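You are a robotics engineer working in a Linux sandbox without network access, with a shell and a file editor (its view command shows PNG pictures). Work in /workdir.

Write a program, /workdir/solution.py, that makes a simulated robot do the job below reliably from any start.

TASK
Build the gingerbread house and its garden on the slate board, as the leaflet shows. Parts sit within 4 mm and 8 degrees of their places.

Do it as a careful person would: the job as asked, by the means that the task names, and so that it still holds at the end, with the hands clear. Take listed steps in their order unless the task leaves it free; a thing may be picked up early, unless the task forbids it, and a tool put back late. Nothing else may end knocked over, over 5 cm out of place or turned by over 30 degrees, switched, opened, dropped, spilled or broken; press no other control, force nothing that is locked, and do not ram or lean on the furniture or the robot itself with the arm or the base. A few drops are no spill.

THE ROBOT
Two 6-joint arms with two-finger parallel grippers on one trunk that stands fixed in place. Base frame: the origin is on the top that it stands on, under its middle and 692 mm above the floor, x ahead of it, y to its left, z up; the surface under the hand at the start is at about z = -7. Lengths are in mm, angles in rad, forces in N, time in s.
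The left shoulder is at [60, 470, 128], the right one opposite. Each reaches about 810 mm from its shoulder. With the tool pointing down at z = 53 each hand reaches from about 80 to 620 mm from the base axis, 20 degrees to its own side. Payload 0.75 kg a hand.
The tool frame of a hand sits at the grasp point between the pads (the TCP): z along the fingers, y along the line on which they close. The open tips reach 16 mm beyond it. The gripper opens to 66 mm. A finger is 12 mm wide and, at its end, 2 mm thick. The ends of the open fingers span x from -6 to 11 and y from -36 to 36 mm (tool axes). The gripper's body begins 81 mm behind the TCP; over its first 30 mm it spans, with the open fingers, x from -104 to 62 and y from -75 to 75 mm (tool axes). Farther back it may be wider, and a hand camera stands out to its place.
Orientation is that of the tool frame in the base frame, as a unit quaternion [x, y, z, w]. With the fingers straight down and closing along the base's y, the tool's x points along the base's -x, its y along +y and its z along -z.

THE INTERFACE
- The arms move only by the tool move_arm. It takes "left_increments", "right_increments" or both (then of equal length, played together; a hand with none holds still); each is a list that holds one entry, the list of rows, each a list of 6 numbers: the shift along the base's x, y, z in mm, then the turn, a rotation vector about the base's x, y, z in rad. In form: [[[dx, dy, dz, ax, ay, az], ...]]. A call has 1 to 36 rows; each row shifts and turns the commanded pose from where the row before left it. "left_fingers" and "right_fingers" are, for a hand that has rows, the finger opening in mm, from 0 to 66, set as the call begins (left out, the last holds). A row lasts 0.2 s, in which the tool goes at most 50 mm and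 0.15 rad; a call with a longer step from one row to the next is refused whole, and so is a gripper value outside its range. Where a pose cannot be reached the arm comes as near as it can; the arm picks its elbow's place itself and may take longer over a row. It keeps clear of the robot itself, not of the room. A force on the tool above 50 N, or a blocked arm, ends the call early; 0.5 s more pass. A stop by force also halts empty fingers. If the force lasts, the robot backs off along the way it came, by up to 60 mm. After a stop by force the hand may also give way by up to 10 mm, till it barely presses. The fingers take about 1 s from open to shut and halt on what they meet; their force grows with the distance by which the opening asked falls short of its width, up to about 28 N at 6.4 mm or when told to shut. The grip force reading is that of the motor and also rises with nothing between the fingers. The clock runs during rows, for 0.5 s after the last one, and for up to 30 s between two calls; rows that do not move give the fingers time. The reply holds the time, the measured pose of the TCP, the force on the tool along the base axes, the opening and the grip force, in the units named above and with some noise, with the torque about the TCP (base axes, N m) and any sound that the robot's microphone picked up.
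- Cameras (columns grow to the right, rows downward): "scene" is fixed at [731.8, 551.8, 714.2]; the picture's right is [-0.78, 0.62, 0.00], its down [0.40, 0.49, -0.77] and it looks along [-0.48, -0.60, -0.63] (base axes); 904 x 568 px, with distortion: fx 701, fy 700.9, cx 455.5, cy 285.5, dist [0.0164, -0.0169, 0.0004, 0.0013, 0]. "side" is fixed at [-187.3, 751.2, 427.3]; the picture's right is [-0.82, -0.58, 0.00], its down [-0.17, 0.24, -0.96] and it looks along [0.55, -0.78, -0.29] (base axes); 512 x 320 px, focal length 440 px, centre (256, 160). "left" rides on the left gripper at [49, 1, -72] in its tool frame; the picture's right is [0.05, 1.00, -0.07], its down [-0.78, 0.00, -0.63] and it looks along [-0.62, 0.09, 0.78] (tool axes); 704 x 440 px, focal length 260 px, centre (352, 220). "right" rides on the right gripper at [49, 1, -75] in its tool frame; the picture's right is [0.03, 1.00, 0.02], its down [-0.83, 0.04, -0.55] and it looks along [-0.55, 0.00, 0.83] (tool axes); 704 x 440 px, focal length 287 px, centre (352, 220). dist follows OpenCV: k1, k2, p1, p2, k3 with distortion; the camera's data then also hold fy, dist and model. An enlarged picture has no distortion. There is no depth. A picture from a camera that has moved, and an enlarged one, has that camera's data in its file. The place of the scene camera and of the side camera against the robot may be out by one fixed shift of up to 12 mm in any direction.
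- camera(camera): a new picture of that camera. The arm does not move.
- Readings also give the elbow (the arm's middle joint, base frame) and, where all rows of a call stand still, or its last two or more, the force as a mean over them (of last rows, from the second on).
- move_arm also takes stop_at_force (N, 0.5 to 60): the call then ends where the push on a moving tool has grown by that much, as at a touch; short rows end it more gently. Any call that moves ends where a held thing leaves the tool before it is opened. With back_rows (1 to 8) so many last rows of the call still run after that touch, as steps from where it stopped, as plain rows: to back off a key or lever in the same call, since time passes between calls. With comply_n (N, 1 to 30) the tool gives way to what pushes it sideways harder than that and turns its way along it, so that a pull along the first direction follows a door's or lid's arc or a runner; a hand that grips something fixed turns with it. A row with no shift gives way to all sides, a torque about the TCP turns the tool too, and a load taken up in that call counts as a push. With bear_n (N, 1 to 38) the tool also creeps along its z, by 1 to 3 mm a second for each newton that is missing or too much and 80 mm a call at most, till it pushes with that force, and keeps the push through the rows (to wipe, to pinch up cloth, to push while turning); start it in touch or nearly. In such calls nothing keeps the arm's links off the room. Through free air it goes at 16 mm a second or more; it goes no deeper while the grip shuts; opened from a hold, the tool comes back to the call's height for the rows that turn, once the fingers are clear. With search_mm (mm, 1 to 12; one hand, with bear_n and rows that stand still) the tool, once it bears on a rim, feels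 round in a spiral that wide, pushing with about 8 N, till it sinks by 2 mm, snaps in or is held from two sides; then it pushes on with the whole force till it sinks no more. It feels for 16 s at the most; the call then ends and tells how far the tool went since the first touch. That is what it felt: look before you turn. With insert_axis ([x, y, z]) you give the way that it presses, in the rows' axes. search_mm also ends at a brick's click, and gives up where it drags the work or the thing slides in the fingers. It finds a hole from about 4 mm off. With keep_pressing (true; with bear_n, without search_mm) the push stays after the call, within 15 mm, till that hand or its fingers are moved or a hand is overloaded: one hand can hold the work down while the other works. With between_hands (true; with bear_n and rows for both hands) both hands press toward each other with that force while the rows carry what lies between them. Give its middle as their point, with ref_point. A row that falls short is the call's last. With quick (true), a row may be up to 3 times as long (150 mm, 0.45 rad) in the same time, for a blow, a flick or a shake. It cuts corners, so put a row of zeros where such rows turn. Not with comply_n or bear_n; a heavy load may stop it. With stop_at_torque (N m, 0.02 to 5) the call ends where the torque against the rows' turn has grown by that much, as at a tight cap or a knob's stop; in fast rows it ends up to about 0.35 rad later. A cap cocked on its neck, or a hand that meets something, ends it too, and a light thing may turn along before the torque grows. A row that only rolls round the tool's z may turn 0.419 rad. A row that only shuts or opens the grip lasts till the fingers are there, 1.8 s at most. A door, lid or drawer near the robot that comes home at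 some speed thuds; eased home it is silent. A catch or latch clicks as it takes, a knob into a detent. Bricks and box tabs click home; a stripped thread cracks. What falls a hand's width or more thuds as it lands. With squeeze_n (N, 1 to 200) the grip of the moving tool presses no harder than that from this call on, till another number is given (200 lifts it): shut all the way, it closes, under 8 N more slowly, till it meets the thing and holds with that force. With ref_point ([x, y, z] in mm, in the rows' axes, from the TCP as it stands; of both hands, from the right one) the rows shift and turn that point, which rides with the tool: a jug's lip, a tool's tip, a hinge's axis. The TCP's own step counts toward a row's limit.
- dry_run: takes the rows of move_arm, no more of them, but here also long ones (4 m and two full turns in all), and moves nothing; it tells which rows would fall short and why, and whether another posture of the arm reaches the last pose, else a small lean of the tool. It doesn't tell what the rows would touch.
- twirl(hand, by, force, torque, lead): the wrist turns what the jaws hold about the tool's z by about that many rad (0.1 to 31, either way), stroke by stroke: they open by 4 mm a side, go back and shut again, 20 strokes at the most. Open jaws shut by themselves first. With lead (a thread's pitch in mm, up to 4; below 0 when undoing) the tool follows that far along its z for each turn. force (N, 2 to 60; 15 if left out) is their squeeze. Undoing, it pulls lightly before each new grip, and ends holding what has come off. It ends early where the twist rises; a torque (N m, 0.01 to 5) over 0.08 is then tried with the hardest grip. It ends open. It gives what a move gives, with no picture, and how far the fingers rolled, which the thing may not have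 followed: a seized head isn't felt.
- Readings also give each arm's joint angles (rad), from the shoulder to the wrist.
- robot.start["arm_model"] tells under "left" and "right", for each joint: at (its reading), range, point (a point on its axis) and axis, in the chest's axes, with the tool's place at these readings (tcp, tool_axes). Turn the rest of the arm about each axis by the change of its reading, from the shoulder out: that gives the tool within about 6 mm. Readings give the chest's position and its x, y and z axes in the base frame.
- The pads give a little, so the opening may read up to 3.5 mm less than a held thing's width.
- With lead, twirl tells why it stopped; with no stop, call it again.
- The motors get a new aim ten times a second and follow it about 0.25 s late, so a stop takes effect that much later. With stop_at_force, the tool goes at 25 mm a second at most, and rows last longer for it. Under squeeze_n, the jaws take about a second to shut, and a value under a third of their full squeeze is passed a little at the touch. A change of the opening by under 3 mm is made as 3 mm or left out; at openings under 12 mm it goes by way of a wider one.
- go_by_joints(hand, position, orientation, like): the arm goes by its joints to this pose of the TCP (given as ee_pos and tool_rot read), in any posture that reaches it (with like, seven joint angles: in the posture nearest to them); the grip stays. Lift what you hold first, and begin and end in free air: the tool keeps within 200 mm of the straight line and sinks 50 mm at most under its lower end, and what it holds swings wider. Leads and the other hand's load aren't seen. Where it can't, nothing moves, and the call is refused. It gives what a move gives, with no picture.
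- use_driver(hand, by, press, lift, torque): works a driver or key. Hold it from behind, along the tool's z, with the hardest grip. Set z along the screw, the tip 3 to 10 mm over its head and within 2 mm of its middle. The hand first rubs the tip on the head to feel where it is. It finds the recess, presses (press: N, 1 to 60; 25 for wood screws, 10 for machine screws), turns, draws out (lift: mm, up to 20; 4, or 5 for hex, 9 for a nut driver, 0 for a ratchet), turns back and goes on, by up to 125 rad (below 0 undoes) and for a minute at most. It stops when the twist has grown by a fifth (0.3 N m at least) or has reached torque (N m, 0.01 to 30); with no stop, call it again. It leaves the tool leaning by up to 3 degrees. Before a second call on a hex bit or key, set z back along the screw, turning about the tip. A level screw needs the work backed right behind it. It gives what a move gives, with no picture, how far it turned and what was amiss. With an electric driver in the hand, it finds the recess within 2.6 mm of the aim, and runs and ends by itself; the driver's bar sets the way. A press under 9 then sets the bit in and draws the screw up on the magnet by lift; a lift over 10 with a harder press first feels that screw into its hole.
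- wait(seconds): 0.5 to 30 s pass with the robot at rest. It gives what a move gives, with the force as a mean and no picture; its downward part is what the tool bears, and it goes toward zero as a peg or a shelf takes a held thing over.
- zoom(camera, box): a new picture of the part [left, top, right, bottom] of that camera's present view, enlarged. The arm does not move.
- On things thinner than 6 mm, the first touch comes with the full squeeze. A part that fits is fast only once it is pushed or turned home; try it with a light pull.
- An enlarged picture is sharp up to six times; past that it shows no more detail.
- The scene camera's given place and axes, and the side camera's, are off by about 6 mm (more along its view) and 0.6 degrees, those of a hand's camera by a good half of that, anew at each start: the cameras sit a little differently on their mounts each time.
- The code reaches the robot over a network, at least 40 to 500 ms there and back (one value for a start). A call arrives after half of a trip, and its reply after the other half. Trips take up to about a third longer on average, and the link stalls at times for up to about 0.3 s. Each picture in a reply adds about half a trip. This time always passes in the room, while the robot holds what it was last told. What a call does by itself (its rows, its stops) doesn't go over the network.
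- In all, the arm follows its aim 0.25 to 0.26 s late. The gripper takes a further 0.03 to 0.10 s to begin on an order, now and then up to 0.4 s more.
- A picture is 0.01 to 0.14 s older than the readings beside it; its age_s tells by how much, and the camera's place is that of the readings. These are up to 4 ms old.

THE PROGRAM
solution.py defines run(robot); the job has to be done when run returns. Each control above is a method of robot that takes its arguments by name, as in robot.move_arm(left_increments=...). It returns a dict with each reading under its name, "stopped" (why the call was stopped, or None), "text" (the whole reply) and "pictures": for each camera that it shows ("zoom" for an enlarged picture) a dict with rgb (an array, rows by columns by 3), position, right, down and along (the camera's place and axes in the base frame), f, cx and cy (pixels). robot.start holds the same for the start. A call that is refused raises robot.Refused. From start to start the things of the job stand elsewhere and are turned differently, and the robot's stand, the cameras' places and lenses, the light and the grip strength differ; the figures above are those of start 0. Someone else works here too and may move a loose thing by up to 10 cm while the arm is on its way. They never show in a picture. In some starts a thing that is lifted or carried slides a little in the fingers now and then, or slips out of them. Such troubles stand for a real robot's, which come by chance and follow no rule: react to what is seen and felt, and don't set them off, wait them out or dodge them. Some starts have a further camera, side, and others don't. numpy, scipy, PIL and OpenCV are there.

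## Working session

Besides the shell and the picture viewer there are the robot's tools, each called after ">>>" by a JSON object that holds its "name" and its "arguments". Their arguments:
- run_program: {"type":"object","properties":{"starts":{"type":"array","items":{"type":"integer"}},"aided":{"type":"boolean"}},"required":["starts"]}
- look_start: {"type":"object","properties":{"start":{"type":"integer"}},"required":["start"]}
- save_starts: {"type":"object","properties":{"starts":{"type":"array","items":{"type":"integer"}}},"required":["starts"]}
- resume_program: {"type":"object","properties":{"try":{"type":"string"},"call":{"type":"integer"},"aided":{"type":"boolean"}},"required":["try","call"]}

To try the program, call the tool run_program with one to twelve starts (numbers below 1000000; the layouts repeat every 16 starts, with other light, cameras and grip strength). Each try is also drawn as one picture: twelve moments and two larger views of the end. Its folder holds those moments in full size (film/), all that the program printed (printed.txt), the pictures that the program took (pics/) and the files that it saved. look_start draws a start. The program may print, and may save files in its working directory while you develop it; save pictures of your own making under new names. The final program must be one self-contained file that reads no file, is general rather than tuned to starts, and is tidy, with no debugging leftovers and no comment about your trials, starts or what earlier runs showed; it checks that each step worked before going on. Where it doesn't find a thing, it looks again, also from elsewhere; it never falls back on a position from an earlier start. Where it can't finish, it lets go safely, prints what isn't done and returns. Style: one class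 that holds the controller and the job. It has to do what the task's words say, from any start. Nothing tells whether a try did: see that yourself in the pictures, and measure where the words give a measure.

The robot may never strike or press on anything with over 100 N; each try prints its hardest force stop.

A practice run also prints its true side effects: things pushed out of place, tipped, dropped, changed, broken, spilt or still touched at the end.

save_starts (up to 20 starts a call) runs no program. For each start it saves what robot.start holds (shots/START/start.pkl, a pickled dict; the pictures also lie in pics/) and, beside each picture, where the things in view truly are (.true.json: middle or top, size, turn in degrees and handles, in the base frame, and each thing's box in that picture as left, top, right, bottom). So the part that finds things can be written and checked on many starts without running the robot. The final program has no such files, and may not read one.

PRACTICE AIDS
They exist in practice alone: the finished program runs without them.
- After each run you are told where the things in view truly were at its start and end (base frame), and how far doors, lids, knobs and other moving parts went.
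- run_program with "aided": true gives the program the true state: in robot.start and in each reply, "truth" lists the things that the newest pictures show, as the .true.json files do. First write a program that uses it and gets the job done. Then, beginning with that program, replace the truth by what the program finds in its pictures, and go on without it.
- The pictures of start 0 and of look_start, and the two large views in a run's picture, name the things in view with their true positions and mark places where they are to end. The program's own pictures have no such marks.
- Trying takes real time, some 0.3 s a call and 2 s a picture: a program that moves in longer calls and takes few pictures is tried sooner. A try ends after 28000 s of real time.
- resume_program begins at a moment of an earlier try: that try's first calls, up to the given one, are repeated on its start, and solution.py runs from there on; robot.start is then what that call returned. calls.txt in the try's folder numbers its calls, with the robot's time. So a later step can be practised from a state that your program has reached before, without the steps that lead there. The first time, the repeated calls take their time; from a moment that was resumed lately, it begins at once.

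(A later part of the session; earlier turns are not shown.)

```bash
cd /workdir && ls && wc -l src/*.py && cat build.sh
```

```text
build.sh
dev
pics
runs
shots
solution.py
src
start0
tmp
   212 src/10_math.py
   207 src/20_shapes.py
   143 src/30_image.py
   213 src/40_state.py
   191 src/50_see.py
   286 src/60_find.py
   234 src/70_move.py
   136 src/80_plan.py
   174 src/85_look.py
   248 src/90_job.py
  2044 total
#!/bin/sh
cat /workdir/src/*.py > /workdir/dev/sol.py
```

```bash
cd /workdir && cat src/00*.py src/10_math.py src/20_shapes.py 2>/dev/null
```

```text
"""Builds the gingerbread house and its garden on the slate board.

One Kalman filter holds the size of the kit, the errors of both arms and of the cameras, and the pose
of every thing. It is fed by matching the things' outlines to the pictures. Grips and paths are planned
against that model, and every part is guided into its place by sight and checked there.

Lengths are in mm and angles in rad. Poses are 4 x 4 matrices. Shapes are given at the kit's nominal
size; a biscuit's x runs along its foot, its y through its thickness and its z upwards.
"""
import itertools
from types import SimpleNamespace as Record

import cv2
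import numpy as np
from scipy import ndimage
from scipy.optimize import linear_sum_assignment
from scipy.sparse.csgraph import dijkstra
from scipy.spatial import ConvexHull
from scipy.spatial.distance import cdist
from scipy.spatial.transform import Rotation

# ---------------------------------------------------------------------------------------------- poses

X, Y, Z = np.eye(3)


def length(v):
    return np.linalg.norm(v, axis=-1)


def unit(v):
    return v / np.maximum(length(v), 1e-12)[..., None]


def dot(a, b):
    return (a * b).sum(-1)


def shift(v):
    """The pose, or stack of poses, that shifts by v."""
    v = np.asarray(v, float)
    pose = np.tile(np.eye(4), v.shape[:-1] + (1, 1))
    pose[..., :3, 3] = v
    return pose


def turn(axis, angle):
    """The pose, or stack of poses, that turns about the axis numbered 0, 1 or 2."""
    pose = np.tile(np.eye(4), np.shape(angle) + (1, 1))
    i, j = (axis + 1) % 3, (axis + 2) % 3
    pose[..., i, i] = pose[..., j, j] = np.cos(angle)
    pose[..., j, i] = np.sin(angle)
    pose[..., i, j] = -pose[..., j, i]
    return pose


def twist(v):
    """The pose, or stack of poses, of a shift and a rotation vector."""
    v = np.array(v, float)
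    pose = shift(v[..., :3])
    pose[..., :3, :3] = Rotation.from_rotvec(v[..., 3:]).as_matrix()
    return pose


def step_between(a, b):
    """The shift and the rotation vector, in the outer axes, that lead from pose a to pose b."""
    rotation = Rotation.from_matrix(b[..., :3, :3] @ np.swapaxes(a[..., :3, :3], -1, -2))
    return np.concatenate([b[..., :3, 3] - a[..., :3, 3], rotation.as_rotvec()], -1)


def blend(a, b, shares):
    """Poses on the straight way from pose a to pose b."""
    return shift(a[:3, 3]) @ twist(np.outer(shares, step_between(a, b))) @ shift(-a[:3, 3]) @ a


def inverse(pose):
    return np.linalg.inv(pose)


def carry(pose, points):
    """Points moved by a pose, or by each of a stack of poses."""
    points = np.asarray(points, float)
    if points.ndim == 1:
        return pose[..., :3, :3] @ points + pose[..., :3, 3]
    return points @ np.swapaxes(pose[..., :3, :3], -1, -2) + pose[..., None, :3, 3]


def adjoint(pose):
    """Maps a small twist in the pose's own frame to the same motion in the base frame."""
    axes = pose[:3, :3]
    out = np.zeros((6, 6))
    out[:3, :3] = out[3:, 3:] = axes
    out[:3, 3:] = np.cross(pose[:3, 3], axes.T).T
    return out


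def among(thing, things):
    return any(thing is other for other in things)


def corners(low, high):
    return np.array(list(itertools.product(*zip(low, high))), float)


# ---------------------------------------------------------------------------------------------- robot

SHOULDER = np.array([60.0, 470.0, 128.1])
UPPER_ARM, FOREARM, HAND = np.array([60.0, 0.0, 300.0]), 300.0, 199.8
JOINT_AXES = (2, 1, 1, 2, 1, 2)
JOINT_LOW = np.array([-2.6, -0.65, 0.36, -2.6, 0.25, -3.0])
JOINT_HIGH = np.array([2.6, 1.17, 2.85, 2.6, 2.14, 3.0])
PAD = np.array([4.2, 0.0, 9.0])  # the middle of the pads in the tool frame
FINGER = np.array([[16.5, -1, 9.5, 0, 2], [-20, -13, 20, 2.5, 19], [-45, -22, 35, 4.3, 27],
                   [-72, -18, 28, 5, 28]])  # sections: z, from x, to x, from y, to y
LINK_BOXES = [(0, (-75, -75, -135), (75, 75, -45)), (0, (-45, -55, -45), (45, 55, 35)),
              (1, (-22, -35, 0), (22, 35, 300)), (1, (-22, -50, 275), (85, 50, 325)),
              (2, (-25, -38, -25), (25, 38, 320)), (4, (-38, -36, -15), (38, 36, 68)),
              (5, (-38, -20, -132), (20, 20, -97)), (5, (-16, -77, -98), (24, 77, -72)),
              (5, (-110, -23, -137), (-38, 23, -95)), (5, (24, -11, -94), (63, 11, -70))]
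LINK_BALLS = np.array([(0, 0, 0, -90, 85), (0, 0, 0, 0, 60), (2, 0, 0, 0, 58)]
                      + [(1, 0, 0, z, 42) for z in (90, 160, 230, 295)]
                      + [(2, 0, 0, z, 40) for z in (60, 110, 160, 210, 255, 300)]
                      + [(5, 4, y, -85, 24) for y in range(-63, 64, 21)]
                      + [(5, 52, 0, -82, 14), (5, 35, 0, -84, 10), (5, -85, 0, -116, 34), (5, -50, 0, -120, 24),
                         (5, -8, 0, -115, 36), (5, 0, 0, -155, 44)], float)  # link, x, y, z, radius
FIRST_MOVING, FIRST_FOREARM, FIRST_HAND = 2, 7, 13  # among those balls
HAND_OUTLINE = [(-1, 16.5), (9.5, 16.5), (20, -20), (35, -45), (35, -70), (63, -70), (63, -94), (42, -104), (42, -200),
                (-42, -200), (-42, -137), (-110, -137), (-110, -95), (-38, -95), (-22, -72), (-22, -45), (-13, -20)]
JOINT_REACH = np.array([450, 450, 350, 170, 220, 110])  # about how far a rad of each joint moves the hand
STIFFNESS = np.array([100, 105, 135, 27, 50, 20])  # of the joints, in N m a rad
SLACK = np.array([[2.2, 2, 1, 2.5, 3, 1.2], [0, 24, 8, 2, 5, 0]]) * 1e-3  # their lag from friction: bare, and by load
SAG = np.array([0, 33, 3, 13, 16, 0]) * 1e-3  # how far they sink below their command, by load
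TARE = np.array([0, 0.83, 0.2, 0, 0, 0])  # what their torques read with neither friction nor touch, by load


def link_frames(q):
    """The six links' poses in the shoulder's frame, the tool last; q may be a stack."""
    q = np.asarray(q, float)
    frames = [turn(2, q[..., 0])]
    frames.append(frames[-1] @ turn(1, q[..., 1]))
    frames.append(frames[-1] @ shift(UPPER_ARM) @ turn(1, q[..., 2]))
    frames.append(frames[-1] @ shift(FOREARM * Z) @ turn(2, q[..., 3]))
    frames.append(frames[-1] @ turn(1, q[..., 4]))
    frames.append(frames[-1] @ turn(2, q[..., 5]) @ shift(HAND * Z))
    return np.stack(frames, -3)


def solve_joints(tool):
    """Joint angles for a tool pose, or a stack of them, in the shoulder's frame."""
    wrist = tool[..., :3, 3] - HAND * tool[..., :3, 2]
    upper, crook = length(UPPER_ARM), np.arctan2(UPPER_ARM[0], UPPER_ARM[2])
    bend = np.arccos(np.clip((dot(wrist, wrist) - upper ** 2 - FOREARM ** 2) / (2 * upper * FOREARM), -1, 1))
    waist = np.arctan2(wrist[..., 1], wrist[..., 0])
    shoulder = (np.arctan2(length(wrist[..., :2]), wrist[..., 2]) - crook
                - np.arctan2(FOREARM * np.sin(bend), upper + FOREARM * np.cos(bend)))
    hand = turn(1, -shoulder - bend - crook) @ turn(2, -waist) @ tool
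    return np.stack([waist, shoulder, bend + crook, np.arctan2(hand[..., 1, 2], hand[..., 0, 2]),
                     np.arccos(np.clip(hand[..., 2, 2], -1, 1)), np.arctan2(hand[..., 2, 1], -hand[..., 2, 0])], -1)


def joint_room(q):
    """How far the joints are from their nearest limit, or the gripper's housing from the forearm."""
    housing = JOINT_HIGH[4] - 0.36 * np.clip((np.abs(q[..., 5]) - 1.8) / 0.7, 0, 1) - q[..., 4]
    return np.minimum(np.minimum(q - JOINT_LOW, JOINT_HIGH - q).min(-1), housing)


def joint_loads(q):
    """The share of its greatest gravity torque that each joint bears."""
    frames = link_frames(q)
    weight = carry(frames[..., 5, :, :], (-12, 0, -110))
    return np.stack([-np.cross(frames[..., i, :3, axis], weight - frames[..., i, :3, 3])[..., 2] / reach
                     for i, (axis, reach) in enumerate(zip(JOINT_AXES, (600, 600, 350, 90, 90, 90)))], -1)


def joint_slack(q):
    return SLACK[0] + SLACK[1] * np.abs(joint_loads(q))


def hull_planes(points):
    return np.unique(ConvexHull(points).equations.round(6), axis=0)


def finger_solids(side):
    """The bounding planes of the two convex pieces of a shut finger."""
    sections = [[(x, side * y, z) for x in (x0, x1) for y in (y0, y1)] for z, x0, x1, y0, y1 in FINGER]
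    return [hull_planes(np.concatenate(sections[:2])), hull_planes(np.concatenate(sections[1:]))]


def finger_balls(gap):
    """Balls (x, y, z, radius) that fill both fingers at this opening, in the tool frame."""
    balls = []
    for z in (15.3, 12.5, 9, 4, -2, -10, -20, -33, -47, -62):
        x0, x1, y0, y1 = (np.interp(-z, -FINGER[:, 0], column) for column in FINGER.T[1:])
        radius = (y1 - y0) / 2
        for x, side in itertools.product(np.linspace(x0 + 0.8 * radius, x1 - 0.8 * radius, 2 + (z > 0)), (-1, 1)):
            balls.append((x, side * (gap + y0 + y1) / 2, z, radius))
    return np.array(balls)


LINK_SOLIDS = [(link, hull_planes(corners(low, high))) for link, low, high in LINK_BOXES]
FINGER_SOLIDS = [(side, planes) for side in (-1, 1) for planes in finger_solids(side)]


def crosses(planes, start, ends, margin):
    """Whether the lines from start to the ends run into a convex solid that is grown by the margin."""
    outside = planes[:, :3] @ start + planes[:, 3] - margin
    rate = planes[:, :3] @ (ends - start).T + 1e-12
    at = -outside[:, None] / rate
    enter, leave = np.where(rate < 0, at, -np.inf).max(0), np.where(rate > 0, at, np.inf).min(0)
    return (enter < leave) & (enter > 0) & (enter < 1)


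# --------------------------------------------------------------------------------------------- shapes

TABLE, GINGER, WOOD, CLIP, SLATE, SUGAR = range(6)
THICK, SLAB, CLIP_HEIGHT, RACK_FLOOR, RACK_TOP, CANDY_RADIUS = 6.0, 10.0, 9.0, 14.0, 28.0, 6.0
FIELD_RIM, FIELD_GRAIN = 40, 2  # a prism's distance field reaches this far and has so many cells a mm


def prism(polygon, thick, stuff, frame=np.eye(4), bevel=0.4, spacing=2.0):
    """A polygon in x and z, drawn out along y. Each edge sample holds its place, its direction and the
    normals of the two faces that meet there."""
    polygon = np.array(polygon, float)
    if cv2.contourArea(polygon.astype(np.float32), True) < 0:
        polygon = polygon[::-1]
    vertices = np.insert(polygon, 1, 0, axis=1)
    sides = np.roll(vertices, -1, 0) - vertices
    normals = np.cross(Y, unit(sides))

    def shares(span):
        count = max(1, int(span / spacing))
        return (np.arange(count) + 0.5) / count

    edges = []
    for i, (vertex, side) in enumerate(zip(vertices, sides)):
        edges += [(vertex + side * share + face * thick / 2, unit(side), normals[i], face)
                  for face in (-Y, Y) for share in shares(length(side))]
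        if normals[i - 1] @ unit(side) < -0.1:
            edges += [(vertex + Y * thick * (share - 0.5), Y, normals[i - 1], normals[i]) for share in shares(thick)]
    edges = np.array(edges) @ frame[:3, :3].T
    edges[:, 0] += frame[:3, 3]
    low, high = vertices.min(0) - Y * thick / 2, vertices.max(0) + Y * thick / 2
    field = None
    if len(polygon) != 4:
        xs, zs = (np.arange(low[i] - FIELD_RIM, high[i] + FIELD_RIM, 1 / FIELD_GRAIN) for i in (0, 2))
        contour = polygon.astype(np.float32)
        field = -np.array([[cv2.pointPolygonTest(contour, (x, z), True) for z in zs] for x in xs])
    return Record(edges=edges, low=low, high=high, field=field, back=inverse(frame), stuff=stuff, bevel=bevel)


def block(middle, size, stuff, frame=np.eye(4), **finish):
    x, z = size[0] / 2, size[2] / 2
    return prism([(-x, -z), (x, -z), (x, z), (-x, z)], size[1], stuff, frame @ shift(middle), **finish)


def polygon_distance(solid, points):
    """The signed distance from a prism's polygon, for points in the prism's own frame."""
    beyond = np.maximum(solid.low - points, points - solid.high)[..., ::2]
    if solid.field is None:
        return length(np.maximum(beyond, 0)) + np.minimum(beyond.max(-1), 0)
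    cells = np.rint((points - solid.low + FIELD_RIM)[..., ::2] * FIELD_GRAIN).astype(int)
    cells = np.clip(cells, 0, np.array(solid.field.shape) - 1)
    mapped = solid.field[cells[..., 0], cells[..., 1]]
    return np.sign(mapped) * np.hypot(mapped, length(np.maximum(beyond - FIELD_RIM, 0)))


def shape_distance(shape, points, reach=FIELD_RIM):
    """The signed distance of points from a shape; beyond the reach, that from its box."""
    out = length(np.maximum(np.maximum(shape.low - points, points - shape.high), 0))
    near = out < reach
    if near.any():
        points, best = points[near], np.inf
        for solid in shape.bulk:
            local = carry(solid.back, points)
            flat, across = polygon_distance(solid, local), np.abs(local[:, 1]) - solid.high[1]
            outside = np.hypot(np.maximum(flat, 0), np.maximum(across, 0))
            best = np.minimum(best, outside + np.minimum(np.maximum(flat, across), 0))
        out[near] = best
    return out


def box_span(low, high, start, rays):
    """Which rays meet a box, and at what multiples of themselves they enter and leave it."""
    rays = rays.T + 1e-12
    a, b = (low - start)[:, None] / rays, (high - start)[:, None] / rays
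    enter, leave = np.minimum(a, b).max(0), np.maximum(a, b).min(0)
    met = np.flatnonzero((enter < leave) & (leave > 0))
    return met, enter[met], leave[met]


def shape_hits(shape, start, rays):
    """At what multiple of itself each ray first meets a shape, and the stuff that it meets."""
    first, stuff = np.full(len(rays), np.inf), np.full(len(rays), TABLE)
    near = box_span(shape.low, shape.high, start, rays)[0]
    for solid in shape.solids if len(near) else ():
        origin, local = carry(solid.back, start), rays[near] @ solid.back[:3, :3].T
        met, enter, leave = box_span(solid.low, solid.high, origin, local)
        if len(met) and solid.field is not None:
            at = enter[:, None] + (leave - enter)[:, None] * np.linspace(0, 1, 16)
            inside = polygon_distance(solid, origin + at[..., None] * local[met, None]) < 0
            enter = np.where(inside, at, np.inf).min(1)
        closer = enter < first[near[met]]
        first[near[met][closer]], stuff[near[met][closer]] = enter[closer], solid.stuff
    return first, stuff


def make_shape(solids, bulk=None, **more):
    """A rigid set of prisms; bulk is a coarser set that is used for clearances."""
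    counts = [len(solid.edges) for solid in solids]
    box = np.concatenate([carry(inverse(solid.back), corners(solid.low, solid.high)) for solid in solids])
    return Record(solids=solids, bulk=bulk or solids, low=box.min(0), high=box.max(0),
                  middle=(box.min(0) + box.max(0)) / 2, edges=np.concatenate([solid.edges for solid in solids]),
                  stuff=np.repeat([solid.stuff for solid in solids], counts),
                  bevel=np.repeat([solid.bevel for solid in solids], counts), **more)


def rim_balls(polygon, radius, spacing):
    """Balls (x, y, z, radius) along a polygon in x and z."""
    points = np.concatenate([np.linspace(a, b, int(length(b - a) / spacing) + 1, endpoint=False)
                             for a, b in zip(polygon, np.roll(polygon, -1, 0))])
    return np.insert(points, (1, 2), (0, radius), axis=1)


def biscuit(half, holds):
    """A biscuit from the right half of its outline; holds are the spots (x, z) fit for the pads."""
    polygon = np.array(half + [(-x, z) for x, z in half[::-1] if x > 0], float)
    hull = polygon[ConvexHull(polygon).vertices]
    return make_shape([prism(polygon, THICK, GINGER)], holds=holds + [(-x, z) for x, z in holds if x > 0],
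                      rim=rim_balls(hull - THICK / 2 * unit(hull - hull.mean(0)), THICK / 2, 13))


def slot(x, mouth, end):
    """The outline of a chamfered slot, from its left lip to its right one."""
    lip = mouth + 2.2 * np.sign(end - mouth)
    return [(x - 5.5, mouth), (x - 3.9, lip), (x - 3.9, end), (x + 3.9, end), (x + 3.9, lip), (x + 5.5, mouth)]


def rack_shape(width, pitch, contents, gap=7.6):
    slots = (np.arange(len(contents)) - (len(contents) - 1) / 2) * pitch
    end = slots[-1] + 14
    solids = [block((0, 0, RACK_FLOOR / 2), (width, 2 * end, RACK_FLOOR), WOOD, spacing=5, bevel=1.0)]
    for y0, y1 in zip(np.r_[-end, slots + gap / 2], np.r_[slots - gap / 2, end]):
        solids.append(block((0, (y0 + y1) / 2, (RACK_FLOOR + RACK_TOP) / 2), (width, y1 - y0, RACK_TOP - RACK_FLOOR),
                            WOOD, spacing=5, bevel=1.0))
    return make_shape(solids, [block((0, 0, RACK_TOP / 2), (width, 2 * end, RACK_TOP), WOOD, spacing=50)],
                      slots=slots, contents=contents)


def standing(x, y, quarter=0):
    return shift((x, y, SLAB)) @ turn(2, quarter * np.pi / 2)


def sloping(side):
    return standing(0, 40, side) @ shift(135 * Z) @ turn(0, -np.pi / 4) @ shift((0, -3.8, -88.6))


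# The leaflet's steps: each part's kind, its place on the board, and how high above that place its foot
# meets a clip or a slot on the way down.
LEAFLET = [
    [("toadstool", standing(-42, -62), (9,))] + [("fence", standing(x, -108), (9,)) for x in (-68, 68)],
    [("lower tree half", standing(x, -52), (9,)) for x in (-110, 110)],
    [("upper tree half", standing(x, -52, 1), (84, 42)) for x in (-110, 110)],
    [("side wall", standing(x, 40, 1), (9,)) for x in (-48, 48)],
    [("gable", standing(0, y), (80, 40)) for y in (-12, 92)],
    [("roof panel", sloping(side), ()) for side in (-1, 1)],
    [("candy stick", standing(0, 40, 1) @ shift(136.2 * Z), ())],
]
# Poses against their places at which parts may be let go where the fingers have no room to follow them home.
RELEASES = {"upper tree half": shift(np.outer((0, 9, 15, 18), Z)),
            "roof panel": shift(Z) @ turn(0, np.radians([1, 5, 8, 11, 14])),
            "candy stick": shift(np.outer((1, 2.5, 4, 5.5), Z))}
# The middles of the leaflet's prints, on its card.
PRINTS = [(x, 0, z) for x in (-153, -51, 51, 153) for z in (122, 214)] + [(-102, 0, 45), (102, 0, 45)]
CLIPPED = {"toadstool": 14.4, "fence": 40.4, "lower tree half": 28.4, "side wall": 70.4}  # middle to clip's end


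def board_shape():
    slab = block((0, 0, SLAB / 2), (300, 250, SLAB), SLATE, spacing=6, bevel=1.5)
    solids, bulk, clips = [slab], [slab], []
    for (kind, place, _), half_turn in itertools.product(itertools.chain(*LEAFLET), (0, np.pi)):
        if kind in CLIPPED:
            frame = place @ turn(2, half_turn) @ shift((CLIPPED[kind], 0, CLIP_HEIGHT / 2))
            bars = [((2.9, 0, 0), (5.8, 19.9))] + [((-2.75, y, 0), (16.9, 6.6)) for y in (-6.75, 6.75)]
            solids += [block(at, size + (CLIP_HEIGHT,), CLIP, frame, spacing=4, bevel=2.5) for at, size in bars]
            bulk.append(block((-2.75, 0, 0), (16.9, 20, CLIP_HEIGHT), CLIP, frame, spacing=50))
            clips.append(carry(frame, (-2, 0, 1.5)))
    return make_shape(solids, bulk, clips=np.array(clips))


def leaflet_shape(lean, size):
    depth, height = 300 * size * np.sin(lean), 300 * size * np.cos(lean)
    return make_shape([prism([(-4, 0), (150 * size, 0), (depth - 4, height)], 424 * size, TABLE, turn(2, np.pi / 2), spacing=12)])


def kit_shapes():
    tree = [(28, 0), (28, 11), (15, 35), (23, 35), (11, 60), (18, 60), (9, 84)]
    cap = [(21 * np.cos(a), 26 + 21 * np.sin(a)) for a in np.arange(4) * np.pi / 8] + [(0, 47)]
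    ring = [(CANDY_RADIUS * np.cos(a), CANDY_RADIUS * (1 + np.sin(a))) for a in np.arange(16) * np.pi / 8]
    candy = prism(ring, 130, SUGAR, turn(2, np.pi / 2), bevel=0)
    return {
        "fence": biscuit([(40, 0), (40, 32), (33, 40), (26, 32), (26, 26), (18, 26), (18, 32), (11, 40), (4, 32),
                          (4, 26)], [(11, 26.5), (32, 26.5)]),
        "toadstool": biscuit([(14, 0), (14, 11), (10, 11), (7, 26)] + cap, [(0, 35), (11, 35)]),
        "lower tree half": biscuit(tree + slot(0, 84, 42)[:2:-1], [(9.5, 66), (11, 43), (16, 12)]),
        "upper tree half": biscuit(slot(0, 0, 42)[3:] + tree, [(0, 79), (12, 67), (14, 43), (16, 12)]),
        "side wall": biscuit([(70, 0), (70, 80)] + slot(52, 80, 40)[::-1], [(0, 64), (34, 64), (63, 66), (58, 30)]),
        "gable": biscuit(slot(48, 0, 40) + [(65, 0), (65, 60), (77.8, 72.8), (70.7, 79.9), (62.9, 72.1), (0, 135)],
                         [(0, 112), (20, 94), (44, 70), (53, 52)]),
        "roof panel": biscuit([(70, 0), (70, 88)], [(0, 80), (30, 80), (58, 77), (64.5, 62)]),
        "candy stick": make_shape([candy], holds=[(x, 9.5) for x in (0, 15, 30)],
                                  rim=np.array([(x, 0, CANDY_RADIUS, CANDY_RADIUS) for x in range(-60, 61, 10)])),
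        "board": board_shape(),
        "leaflet": leaflet_shape(0.4, 1),
        "stick rest": make_shape([block((0, 0, 11), (90, 28, 22), TABLE, spacing=5)]),
        "wide rack": rack_shape(150, 43, 2 * ["side wall", "roof panel", "gable"]),
        "narrow rack": rack_shape(100, 40, ["toadstool"] + 2 * ["fence", "lower tree half", "upper tree half"]),
    }
```

```bash
cd /workdir && cat src/30_image.py src/40_state.py
```

```text
# ------------------------------------------------------------------------------------------- pictures

WARMER, COOLER, BRIGHTER, DARKER, UNLIKE, LIT, NO_CUE = range(7)  # how the inside of an outline stands out
CUES = np.full((6, 6), NO_CUE)  # by the stuff inside and the stuff behind
CUES[GINGER, [TABLE, WOOD, CLIP, SLATE]] = CUES[WOOD, [TABLE, CLIP, SLATE]] = WARMER
CUES[CLIP, GINGER], CUES[CLIP, SLATE], CUES[SLATE, TABLE], CUES[SUGAR, :SUGAR] = COOLER, BRIGHTER, DARKER, UNLIKE


def camera_pose(data):
    pose = shift(data["position"])
    pose[:3, :3] = Rotation.from_matrix(np.array([data["right"], data["down"], data["along"]]).T).as_matrix()
    return pose


def tones(rgb):
    """The warmth, lightness and redness of colours, each in units of a clear contrast."""
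    red, green, blue = np.moveaxis(np.log(rgb + 8), -1, 0)
    lightness = np.log(rgb[..., 0] + rgb[..., 1] + rgb[..., 2] + 45)
    return np.stack([(red - blue) / 0.9 + (red - green) / 0.22, lightness / 0.45, (red + blue - 2 * green) / 0.4], -1)


def project(picture, points):
    """The pixels and the depths of points in the base frame."""
    local = carry(inverse(picture.pose), points)
    return local[..., :2] / np.maximum(local[..., 2:], 1) * picture.f + picture.centre, local[..., 2]


def in_frame(picture, pixels, depth, rim=5):
    return (depth > 15) & (pixels >= rim).all(-1) & (pixels < picture.size - 1 - rim).all(-1)


def pick(image, pixels):
    """The image's values at the nearest pixels."""
    columns = np.clip(pixels[..., 0] + 0.5, 0, image.shape[1] - 1).astype(np.int32)
    rows = np.clip(pixels[..., 1] + 0.5, 0, image.shape[0] - 1).astype(np.int32)
    return image[rows, columns]


def edge_candidates(picture, pixels, normals, cues, reach):
    """Looks along each normal for edges: their offsets in pixels, and how well each fits the cue."""
    offsets = np.arange(-np.ceil(reach) - 3, np.ceil(reach) + 3.1, 0.5)
    profile = 0
    for aside in (-1.5, 0, 1.5):
        at = (pixels + aside * normals[:, ::-1] * (-1, 1))[:, None] + offsets[:, None] * normals[:, None]
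        profile = profile + cv2.remap(picture.rgb, at.astype(np.float32), None, cv2.INTER_LINEAR,
                                      borderMode=cv2.BORDER_REPLICATE) / 3
    slope = length(profile[:, 7:-3] - profile[:, 3:-7])
    before, here, after = slope[:, :-2], slope[:, 1:-1], slope[:, 2:]
    peak = (here > before) & (here >= after)
    where = offsets[6:-6] + 0.25 * peak * (before - after) / np.minimum(before - 2 * here + after, -1e-6)
    shades = tones(profile)
    warm, lit, red = np.moveaxis(shades[:, 2:-10] - shades[:, 10:-2], -1, 0)
    sugar = np.maximum(red, lit)
    fit = np.choose(cues[:, None], [warm, -warm, lit + np.minimum(warm + 1.5, 0), -lit, sugar, 2 * lit])
    return where, np.clip(fit, 0, 1) ** 2 * peak * np.clip(here / 9, 0, 1)


def contrast(picture, inner, outer, cues):
    """How well the colours at pairs of pixels inside and outside an outline fit its cues, up to 1."""
    warm, lit, red = np.moveaxis(pick(picture.tones, inner) - pick(picture.tones, outer), -1, 0)
    fit = warm * np.array([1, -1, 0, 0, 0, 0])[cues] + lit * np.array([0, 0, 1, -1, 0, 1.3])[cues]
    if (cues == UNLIKE).any():
        fit = np.where(cues == UNLIKE, np.maximum(red, lit), fit)
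    return np.clip(fit, -0.3, 1)


def balanced(picture):
    """The picture's colours as multiples of the pale table top's."""
    few = picture.rgb[::6, ::6].reshape(-1, 3)
    darkest = few.min(1)
    return (picture.rgb + 8) / (np.median(few[darkest > 0.6 * np.percentile(darkest, 92)], axis=0) + 8)


def brownness(picture, least):
    """From 0 to 1: how surely each pixel is brown by at least that much."""
    red, green, blue = np.moveaxis(np.log(balanced(picture)), -1, 0)
    return np.clip(np.minimum((red - blue - least) / 0.15 + 0.5, (green - blue) / 0.1), 0, 1) * (red > green)


def stripiness(picture):
    """From 0 to 1: how surely each pixel lies among red stripes with white ones between them."""
    red, green, blue = np.moveaxis(np.log(balanced(picture)), -1, 0)
    is_red = ((red - green > 0.3) & (green - blue < 0.8 * (red - green)) & (red > -0.9)).astype(np.uint8)
    is_white = (np.minimum(green, blue) > -0.5) & (cv2.morphologyEx(is_red, cv2.MORPH_CLOSE, np.ones((19, 19))) > is_red)
    shares = [cv2.GaussianBlur(mask.astype(np.float32), (0, 0), 3) for mask in (is_red, is_white)]
    return np.clip(np.minimum(*shares) / 0.1, 0, 1)


def bare_patches(picture):
    """Labels the wide, smooth patches that have about the table's colour; all else gets 0."""
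    colour = np.log(cv2.GaussianBlur(balanced(picture), (0, 0), 0.7))
    red, green, blue = np.moveaxis(colour, -1, 0)
    slope = np.hypot(cv2.Sobel(colour, -1, 1, 0), cv2.Sobel(colour, -1, 0, 1)).max(-1) / 8
    slack = 0.07 + 0.25 * np.maximum(-green, 0)
    plain = (np.abs(red - green) < slack) & (np.abs(blue - green) < slack) & (green > -0.9) & (green < 0.4)
    plain = cv2.erode((plain & (slope < 0.028)).astype(np.uint8), np.ones((5, 5)))
    _, labels, stats, _ = cv2.connectedComponentsWithStats(plain, connectivity=4)
    return ndimage.maximum_filter(labels * (stats[labels, cv2.CC_STAT_AREA] > 2500), 7)


MAP_LOW, MAP_HIGH = np.array([-60.0, -640.0]), np.array([760.0, 640.0])  # the part of the table that is searched


def map_points(cell, z):
    """A level grid of points over the table, indexed by x and y."""
    xs, ys = (np.arange(low, high, cell) for low, high in zip(MAP_LOW, MAP_HIGH))
    return np.stack(np.broadcast_arrays(xs[:, None], ys[None], z), -1)


def match_clips(picture, clips, height):
    """Finds the pattern of the board's white clips. Gives the indices of those seen, their pixels, and
    the board's place and turn as complex numbers; or None."""
    cell = 2.0
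    pixels, depth = project(picture, map_points(cell, height))
    seen = in_frame(picture, pixels, depth, 1)
    pale = np.log(cv2.remap(picture.rgb.min(-1), pixels.astype(np.float32), None, cv2.INTER_LINEAR) + 10)
    pale[~seen] = pale.max()
    ground = cv2.morphologyEx(pale, cv2.MORPH_OPEN, np.ones((15, 15)))
    slate = (ground < np.percentile(pale[seen], 80) - 0.6) & (pick(brownness(picture, 0.4), pixels) < 0.5)
    _, _, stats, middles = cv2.connectedComponentsWithStats(((pale - ground > 0.75) & seen).astype(np.uint8))
    middles = middles[(stats[:, 4] > 25) & (stats[:, 2:4].max(1) < 22) & (stats[:, 2:4].min(1) > 5)]
    middles = middles[pick(cv2.blur(slate.astype(np.float32), (25, 25)), middles) > 0.6][:60]
    if len(middles) < 6:
        return None
    blobs = (middles[:, ::-1] * cell + MAP_LOW) @ (1, 1j)
    model = clips[:, :2] @ (1, 1j)
    a, b = np.nonzero(np.triu(np.abs(model[:, None] - model) > 70))
    c, d = np.nonzero(np.abs(blobs[:, None] - blobs) > 50)
    factors = (blobs[d] - blobs[c])[:, None] / (model[b] - model[a])
    i, j = np.nonzero(np.abs(np.log(np.abs(factors))) < 0.22)
    if not len(i):
        return None
    factors, places = factors[i, j], blobs[c[i]] - factors[i, j] * model[a[j]]
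    misses = np.min([np.abs(places[:, None] + factors[:, None] * model - blob) for blob in blobs], 0)
    best = np.argmax(np.exp(-0.5 * (misses / 6) ** 2).sum(1))
    found = np.flatnonzero(misses[best] < 11)
    if len(found) < 7:
        return None
    nearest = blobs[np.abs((places[best] + factors[best] * model[found])[:, None] - blobs).argmin(1)]
    spots = project(picture, np.c_[nearest.real, nearest.imag, np.full(len(found), height)])[0]
    return Record(picture=picture, found=found, pixels=spots, place=places[best], factor=factors[best])


# ---------------------------------------------------------------------------------------- the builder

# How a thing may sit, as shifts along and turns about its own axes: the standard deviations of its pose, and how
# far it is searched for when it seems to have been displaced.
ON_TABLE = np.array([(2, 2, 0.2, 0.001, 0.001, 0.016), (40, 40, 0, 0, 0, 0.25)])
IN_SLOT = np.array([(1.5, 0.4, 0.2, 0.015, 0.003, 0.006), (25, 1, 1, 0.13, 0.02, 0.02)])
IN_HAND = np.array([(2, 0.6, 2, 0.015, 0.035, 0.015), (14, 0, 14, 0, 0.3, 0)])
IN_PLACE = np.array([(0.8, 0.5, 0.6, 0.015, 0.006, 0.01), (8, 5, 9, 0.17, 0.1, 0.08)])
LYING = np.array([(3, 3, 0.2, 0, 0.002, 0.04), (20, 20, 0, 0, 0, 0.2)])
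PROPPED = np.array([(3, 3, 2, 0, 0.04, 0.04), (15, 12, 7, 0, 0.18, 0.15)])
NUDGED = np.array([0.7, 0.7, 0, 0, 0, 0.004])
ROOM_CELL, TALLEST = 8.0, 260.0  # the cells of the map of other things, and how tall those may be
BERTH = 16.0  # the clearance that is kept on long ways
OPENING, STANDOFF = 18.0, 42.0  # the fingers' opening round a part, and from how far they come to it
SQUEEZE, TOUCH = 14.0, 4.0  # the grip on a part, and the downward force that counts as a touch
TOLERATED = 0.85  # the share of the allowed misfit beyond which a part is seated afresh
WIDE = 66.0  # the fingers' opening for looking
JOINT_NOISE = np.array([0.7, 0.7, 0.7, 1.0, 1.0, 1.0]) * 1e-3
CAMERA_ERRORS = np.array([6, 6, 9, 0.012, 0.012, 0.012])
ARM_ERRORS = np.r_[[0.045] * 6,  # the joints' zeros
                   0, 0.012, 0.008, 0.005, 0.005, 0,  # their give under the arm's weight
                   4, 4, 4, 0.008, 0.008, 0,  # the place of the shoulder
                   3.5, 3.5, 3.5, 0.006, 0.006, 0.006,  # the seat of the hand's camera
                   JOINT_NOISE]  # what the joints' readings miss just now
# The left hand's stations for looking over the table: x, y, z, and its heading, lean and roll in degrees.
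STATIONS = [(300, 200, 310, 0, 0, 0), (190, 220, 320, 100, 28, 0), (280, 240, 320, 55, 25, 10),
            (370, 380, 330, 0, -28, 0), (290, 150, 330, -5, -28, 0), (190, 210, 310, -10, 8, -12),
            (310, 210, 310, -90, 12, 0), (330, 210, 320, -150, 25, -15), (310, 330, 320, -185, 38, 0)]


class Builder:
    """The controller and the job."""

    def __init__(self, robot):
        self.robot = robot
        self.random = np.random.default_rng(0)
        self.shapes = kit_shapes()
        self.hand_outline = prism(HAND_OUTLINE, 1, TABLE, spacing=50)
        self.state, self.covariance = np.array([1.0, -6.0]), np.diag([0.04, 8.0]) ** 2
        self.cameras = {}
        self.arms = [self.make_arm("left", 1), self.make_arm("right", -1)]
        for name, data in robot.start["pictures"].items():
            arm = next((arm for arm in self.arms if arm.name == name), None)
            self.cameras[name] = Record(
                name=name, arm=arm, f=data["f"], centre=np.array([data["cx"], data["cy"]]),
                size=np.array(data["rgb"].shape[1::-1]),
                mount=(inverse(self.as_read(arm, arm.q)) if arm else np.eye(4)) @ camera_pose(data),
                index=arm.index[18:24] if arm else self.add_states(CAMERA_ERRORS), sound=bool(arm))
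        self.things = []  # those whose places are known
        self.room, self.rooms, self.surveyed, self.reviewed = None, [], False, False
        self.board, self.candy, self.leaflet, self.rest, self.trial = map(
            self.add_thing, ("board", "candy stick", "leaflet", "stick rest", "fence"))
        self.racks = [self.add_thing("wide rack"), self.add_thing("narrow rack")]
        for rack in self.racks:
            rack.stock, rack.studied = [self.add_thing(kind) for kind in rack.shape.contents], False
        self.parts = self.racks[0].stock + self.racks[1].stock + [self.candy]
        self.places = [Record(step=step, kind=kind, on=self.board, pose=pose, gates=gates, play=IN_PLACE)
                       for step, entries in enumerate(LEAFLET) for kind, pose, gates in entries]

    def make_arm(self, name, side):
        arm = Record(name=name, side=side, shoulder=shift(SHOULDER * (1, side, 1)), held=None,
                     index=self.add_states(ARM_ERRORS), lead_doubt=100.0, claim=np.zeros((0, 6)))
        self.read(arm, self.robot.start)
        arm.command = shift(self.as_read(arm, arm.q)[:3, 3]) @ turn(1, np.pi)
        arm.lead = step_between(self.aim(arm, arm.q, 0), arm.command)
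        return arm

    def read(self, arm, reply):
        mirror = np.array([-arm.side, 1, 1, -arm.side, 1, -arm.side])
        arm.q = np.delete(reply[arm.name + "_joint angles"], 2) * mirror
        arm.gap = reply[arm.name + "_finger_gap"]
        frames = link_frames(arm.q)
        axes = frames[range(6), :3, JOINT_AXES]
        torques = (np.cross(axes, frames[3, :3, 3] - frames[:, :3, 3]) @ reply[arm.name + "_ft_force"] / 1000
                   + axes @ reply[arm.name + "_wrist_torque"])
        arm.effort = (TARE * joint_loads(arm.q) - torques) / STIFFNESS  # how far each motor pulls ahead of its joint

    def other(self, arm):
        return self.arms[arm is self.arms[0]]

    # ------------------------------------------------------------------------------- the filter's state

    @property
    def scale(self):
        return self.state[0]

    @property
    def table(self):
        return self.state[1]

    def add_states(self, deviations):
        index = len(self.state) + np.arange(len(deviations))
        self.state = np.pad(self.state, (0, len(index)))
        self.covariance = np.pad(self.covariance, (0, len(index)))
        self.loosen(index, deviations)
        return index

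    def loosen(self, index, deviations):
        self.covariance[index, index] += np.square(deviations)

    def forget(self, index, deviations):
        self.state[index] = self.covariance[index] = self.covariance[:, index] = 0
        self.loosen(index, deviations)

    def add_thing(self, kind):
        return Record(kind=kind, shape=self.shapes[kind], index=self.add_states(np.zeros(6)), on=None, arm=None,
                      place=None, astray=False, shown=0, matched=0.0)

    def put(self, thing, pose, play, on=None, arm=None, pivot=np.zeros(3)):
        """Takes the thing to be at this pose, riding on another thing, in a hand or on the table."""
        self.remove(thing)
        self.things.append(thing)
        thing.on, thing.arm, thing.pivot, thing.play, thing.missed = on, arm, pivot, play, False
        thing.seat = inverse(self.carrier_pose(thing)) @ pose @ shift(pivot)
        if on:
            thing.seat[:3, 3] /= self.scale
        if arm:
            arm.held = thing
        self.forget(thing.index, play[0])

    def remove(self, thing):
        """Takes the thing's whereabouts to be unknown."""
        self.things = [other for other in self.things if other is not thing]
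        if thing.arm:
            thing.arm.held = None
        thing.on = thing.arm = thing.place = None

    def riders(self, thing):
        return [other for other in self.things if other.on is thing]

    def as_read(self, arm, q):
        """The tool's pose as the robot itself reckons it from these joint readings."""
        return arm.shoulder @ link_frames(q)[..., 5, :, :]

    def joint_errors(self, arm, q):
        errors = self.state[arm.index]
        return errors[:6] + errors[6:12] * joint_loads(q) + errors[24:]

    def arm_base(self, arm):
        return arm.shoulder @ twist(self.state[arm.index[12:18]])

    def links(self, arm, q):
        """Where the links truly are at these joint readings."""
        return self.arm_base(arm) @ link_frames(q + self.joint_errors(arm, q))

    def tool(self, arm):
        return self.links(arm, arm.q)[5]

    def joints_for(self, arm, tool):
        """The joint readings at which the tool truly has this pose, or these poses."""
        q = solve_joints(inverse(self.arm_base(arm)) @ tool)
        return q - self.joint_errors(arm, q - self.state[arm.index[:6]])

    def carrier_pose(self, thing):
        return self.pose(thing.on) if thing.on else self.tool(thing.arm) if thing.arm else shift(self.table * Z)

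    def sized(self, pose):
        """A pose whose place is given at the kit's nominal size, at its true size."""
        return shift(pose[:3, 3] * (self.scale - 1)) @ pose

    def pose(self, thing):
        seat = self.sized(thing.seat) if thing.on else thing.seat
        return self.carrier_pose(thing) @ seat @ twist(self.state[thing.index]) @ shift(-thing.pivot)

    def model(self, thing):
        """Maps the thing's nominal shape into the base frame."""
        return self.pose(thing) * (self.scale, self.scale, self.scale, 1)

    def middle(self, thing):
        return carry(self.model(thing), thing.shape.middle)

    def lens_pose(self, camera, q=None):
        base = self.links(camera.arm, camera.arm.q if q is None else q)[5] if camera.arm else np.eye(4)
        return base @ camera.mount @ twist(self.state[camera.index])

    def tool_motion(self, arm, q):
        """How the tool moves with each entry of the state: six rows of a twist and one of growth."""
        links = self.links(arm, q)
        axes = links[range(6), :3, JOINT_AXES]
        joints = np.r_[np.cross(links[:, :3, 3], axes).T, axes.T]
        motion = np.zeros((7, len(self.state)))
        motion[:6, arm.index] = np.c_[joints, joints * joint_loads(q), adjoint(self.arm_base(arm)),
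                                      np.zeros((6, 6)), joints]
        return motion

    def lens_motion(self, picture):
        camera = picture.camera
        motion = self.tool_motion(camera.arm, picture.q) if camera.arm else np.zeros((7, len(self.state)))
        motion[:6, camera.index] = adjoint(picture.pose)
        return motion

    def thing_motion(self, thing):
        pose = self.pose(thing)
        if thing.on:
            motion = self.thing_motion(thing.on)
        else:
            motion = self.tool_motion(thing.arm, thing.arm.q) if thing.arm else np.zeros((7, len(self.state)))
            motion[2, 1] = not thing.arm
            motion[[0, 1, 2, 6], 0] = np.r_[-pose[:3, 3], 1] / self.scale
        motion[:6, thing.index] = adjoint(pose @ shift(thing.pivot))
        return motion

    def correct(self, prior, tracks):
        """One Kalman step from the prior state; gives the new state and its covariance."""
        information, pull = np.zeros_like(self.covariance), np.zeros_like(prior)
        for track in tracks:
            weighted = track.rows.T * track.weights
            gathered = weighted @ track.rows @ track.motion
            information += track.motion.T @ gathered
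            pull += track.motion.T @ (weighted @ track.offsets + gathered @ (track.state - prior))
        covariance = np.linalg.solve(np.eye(len(prior)) + self.covariance @ information, self.covariance)
        return prior + covariance @ pull, (covariance + covariance.T) / 2
```

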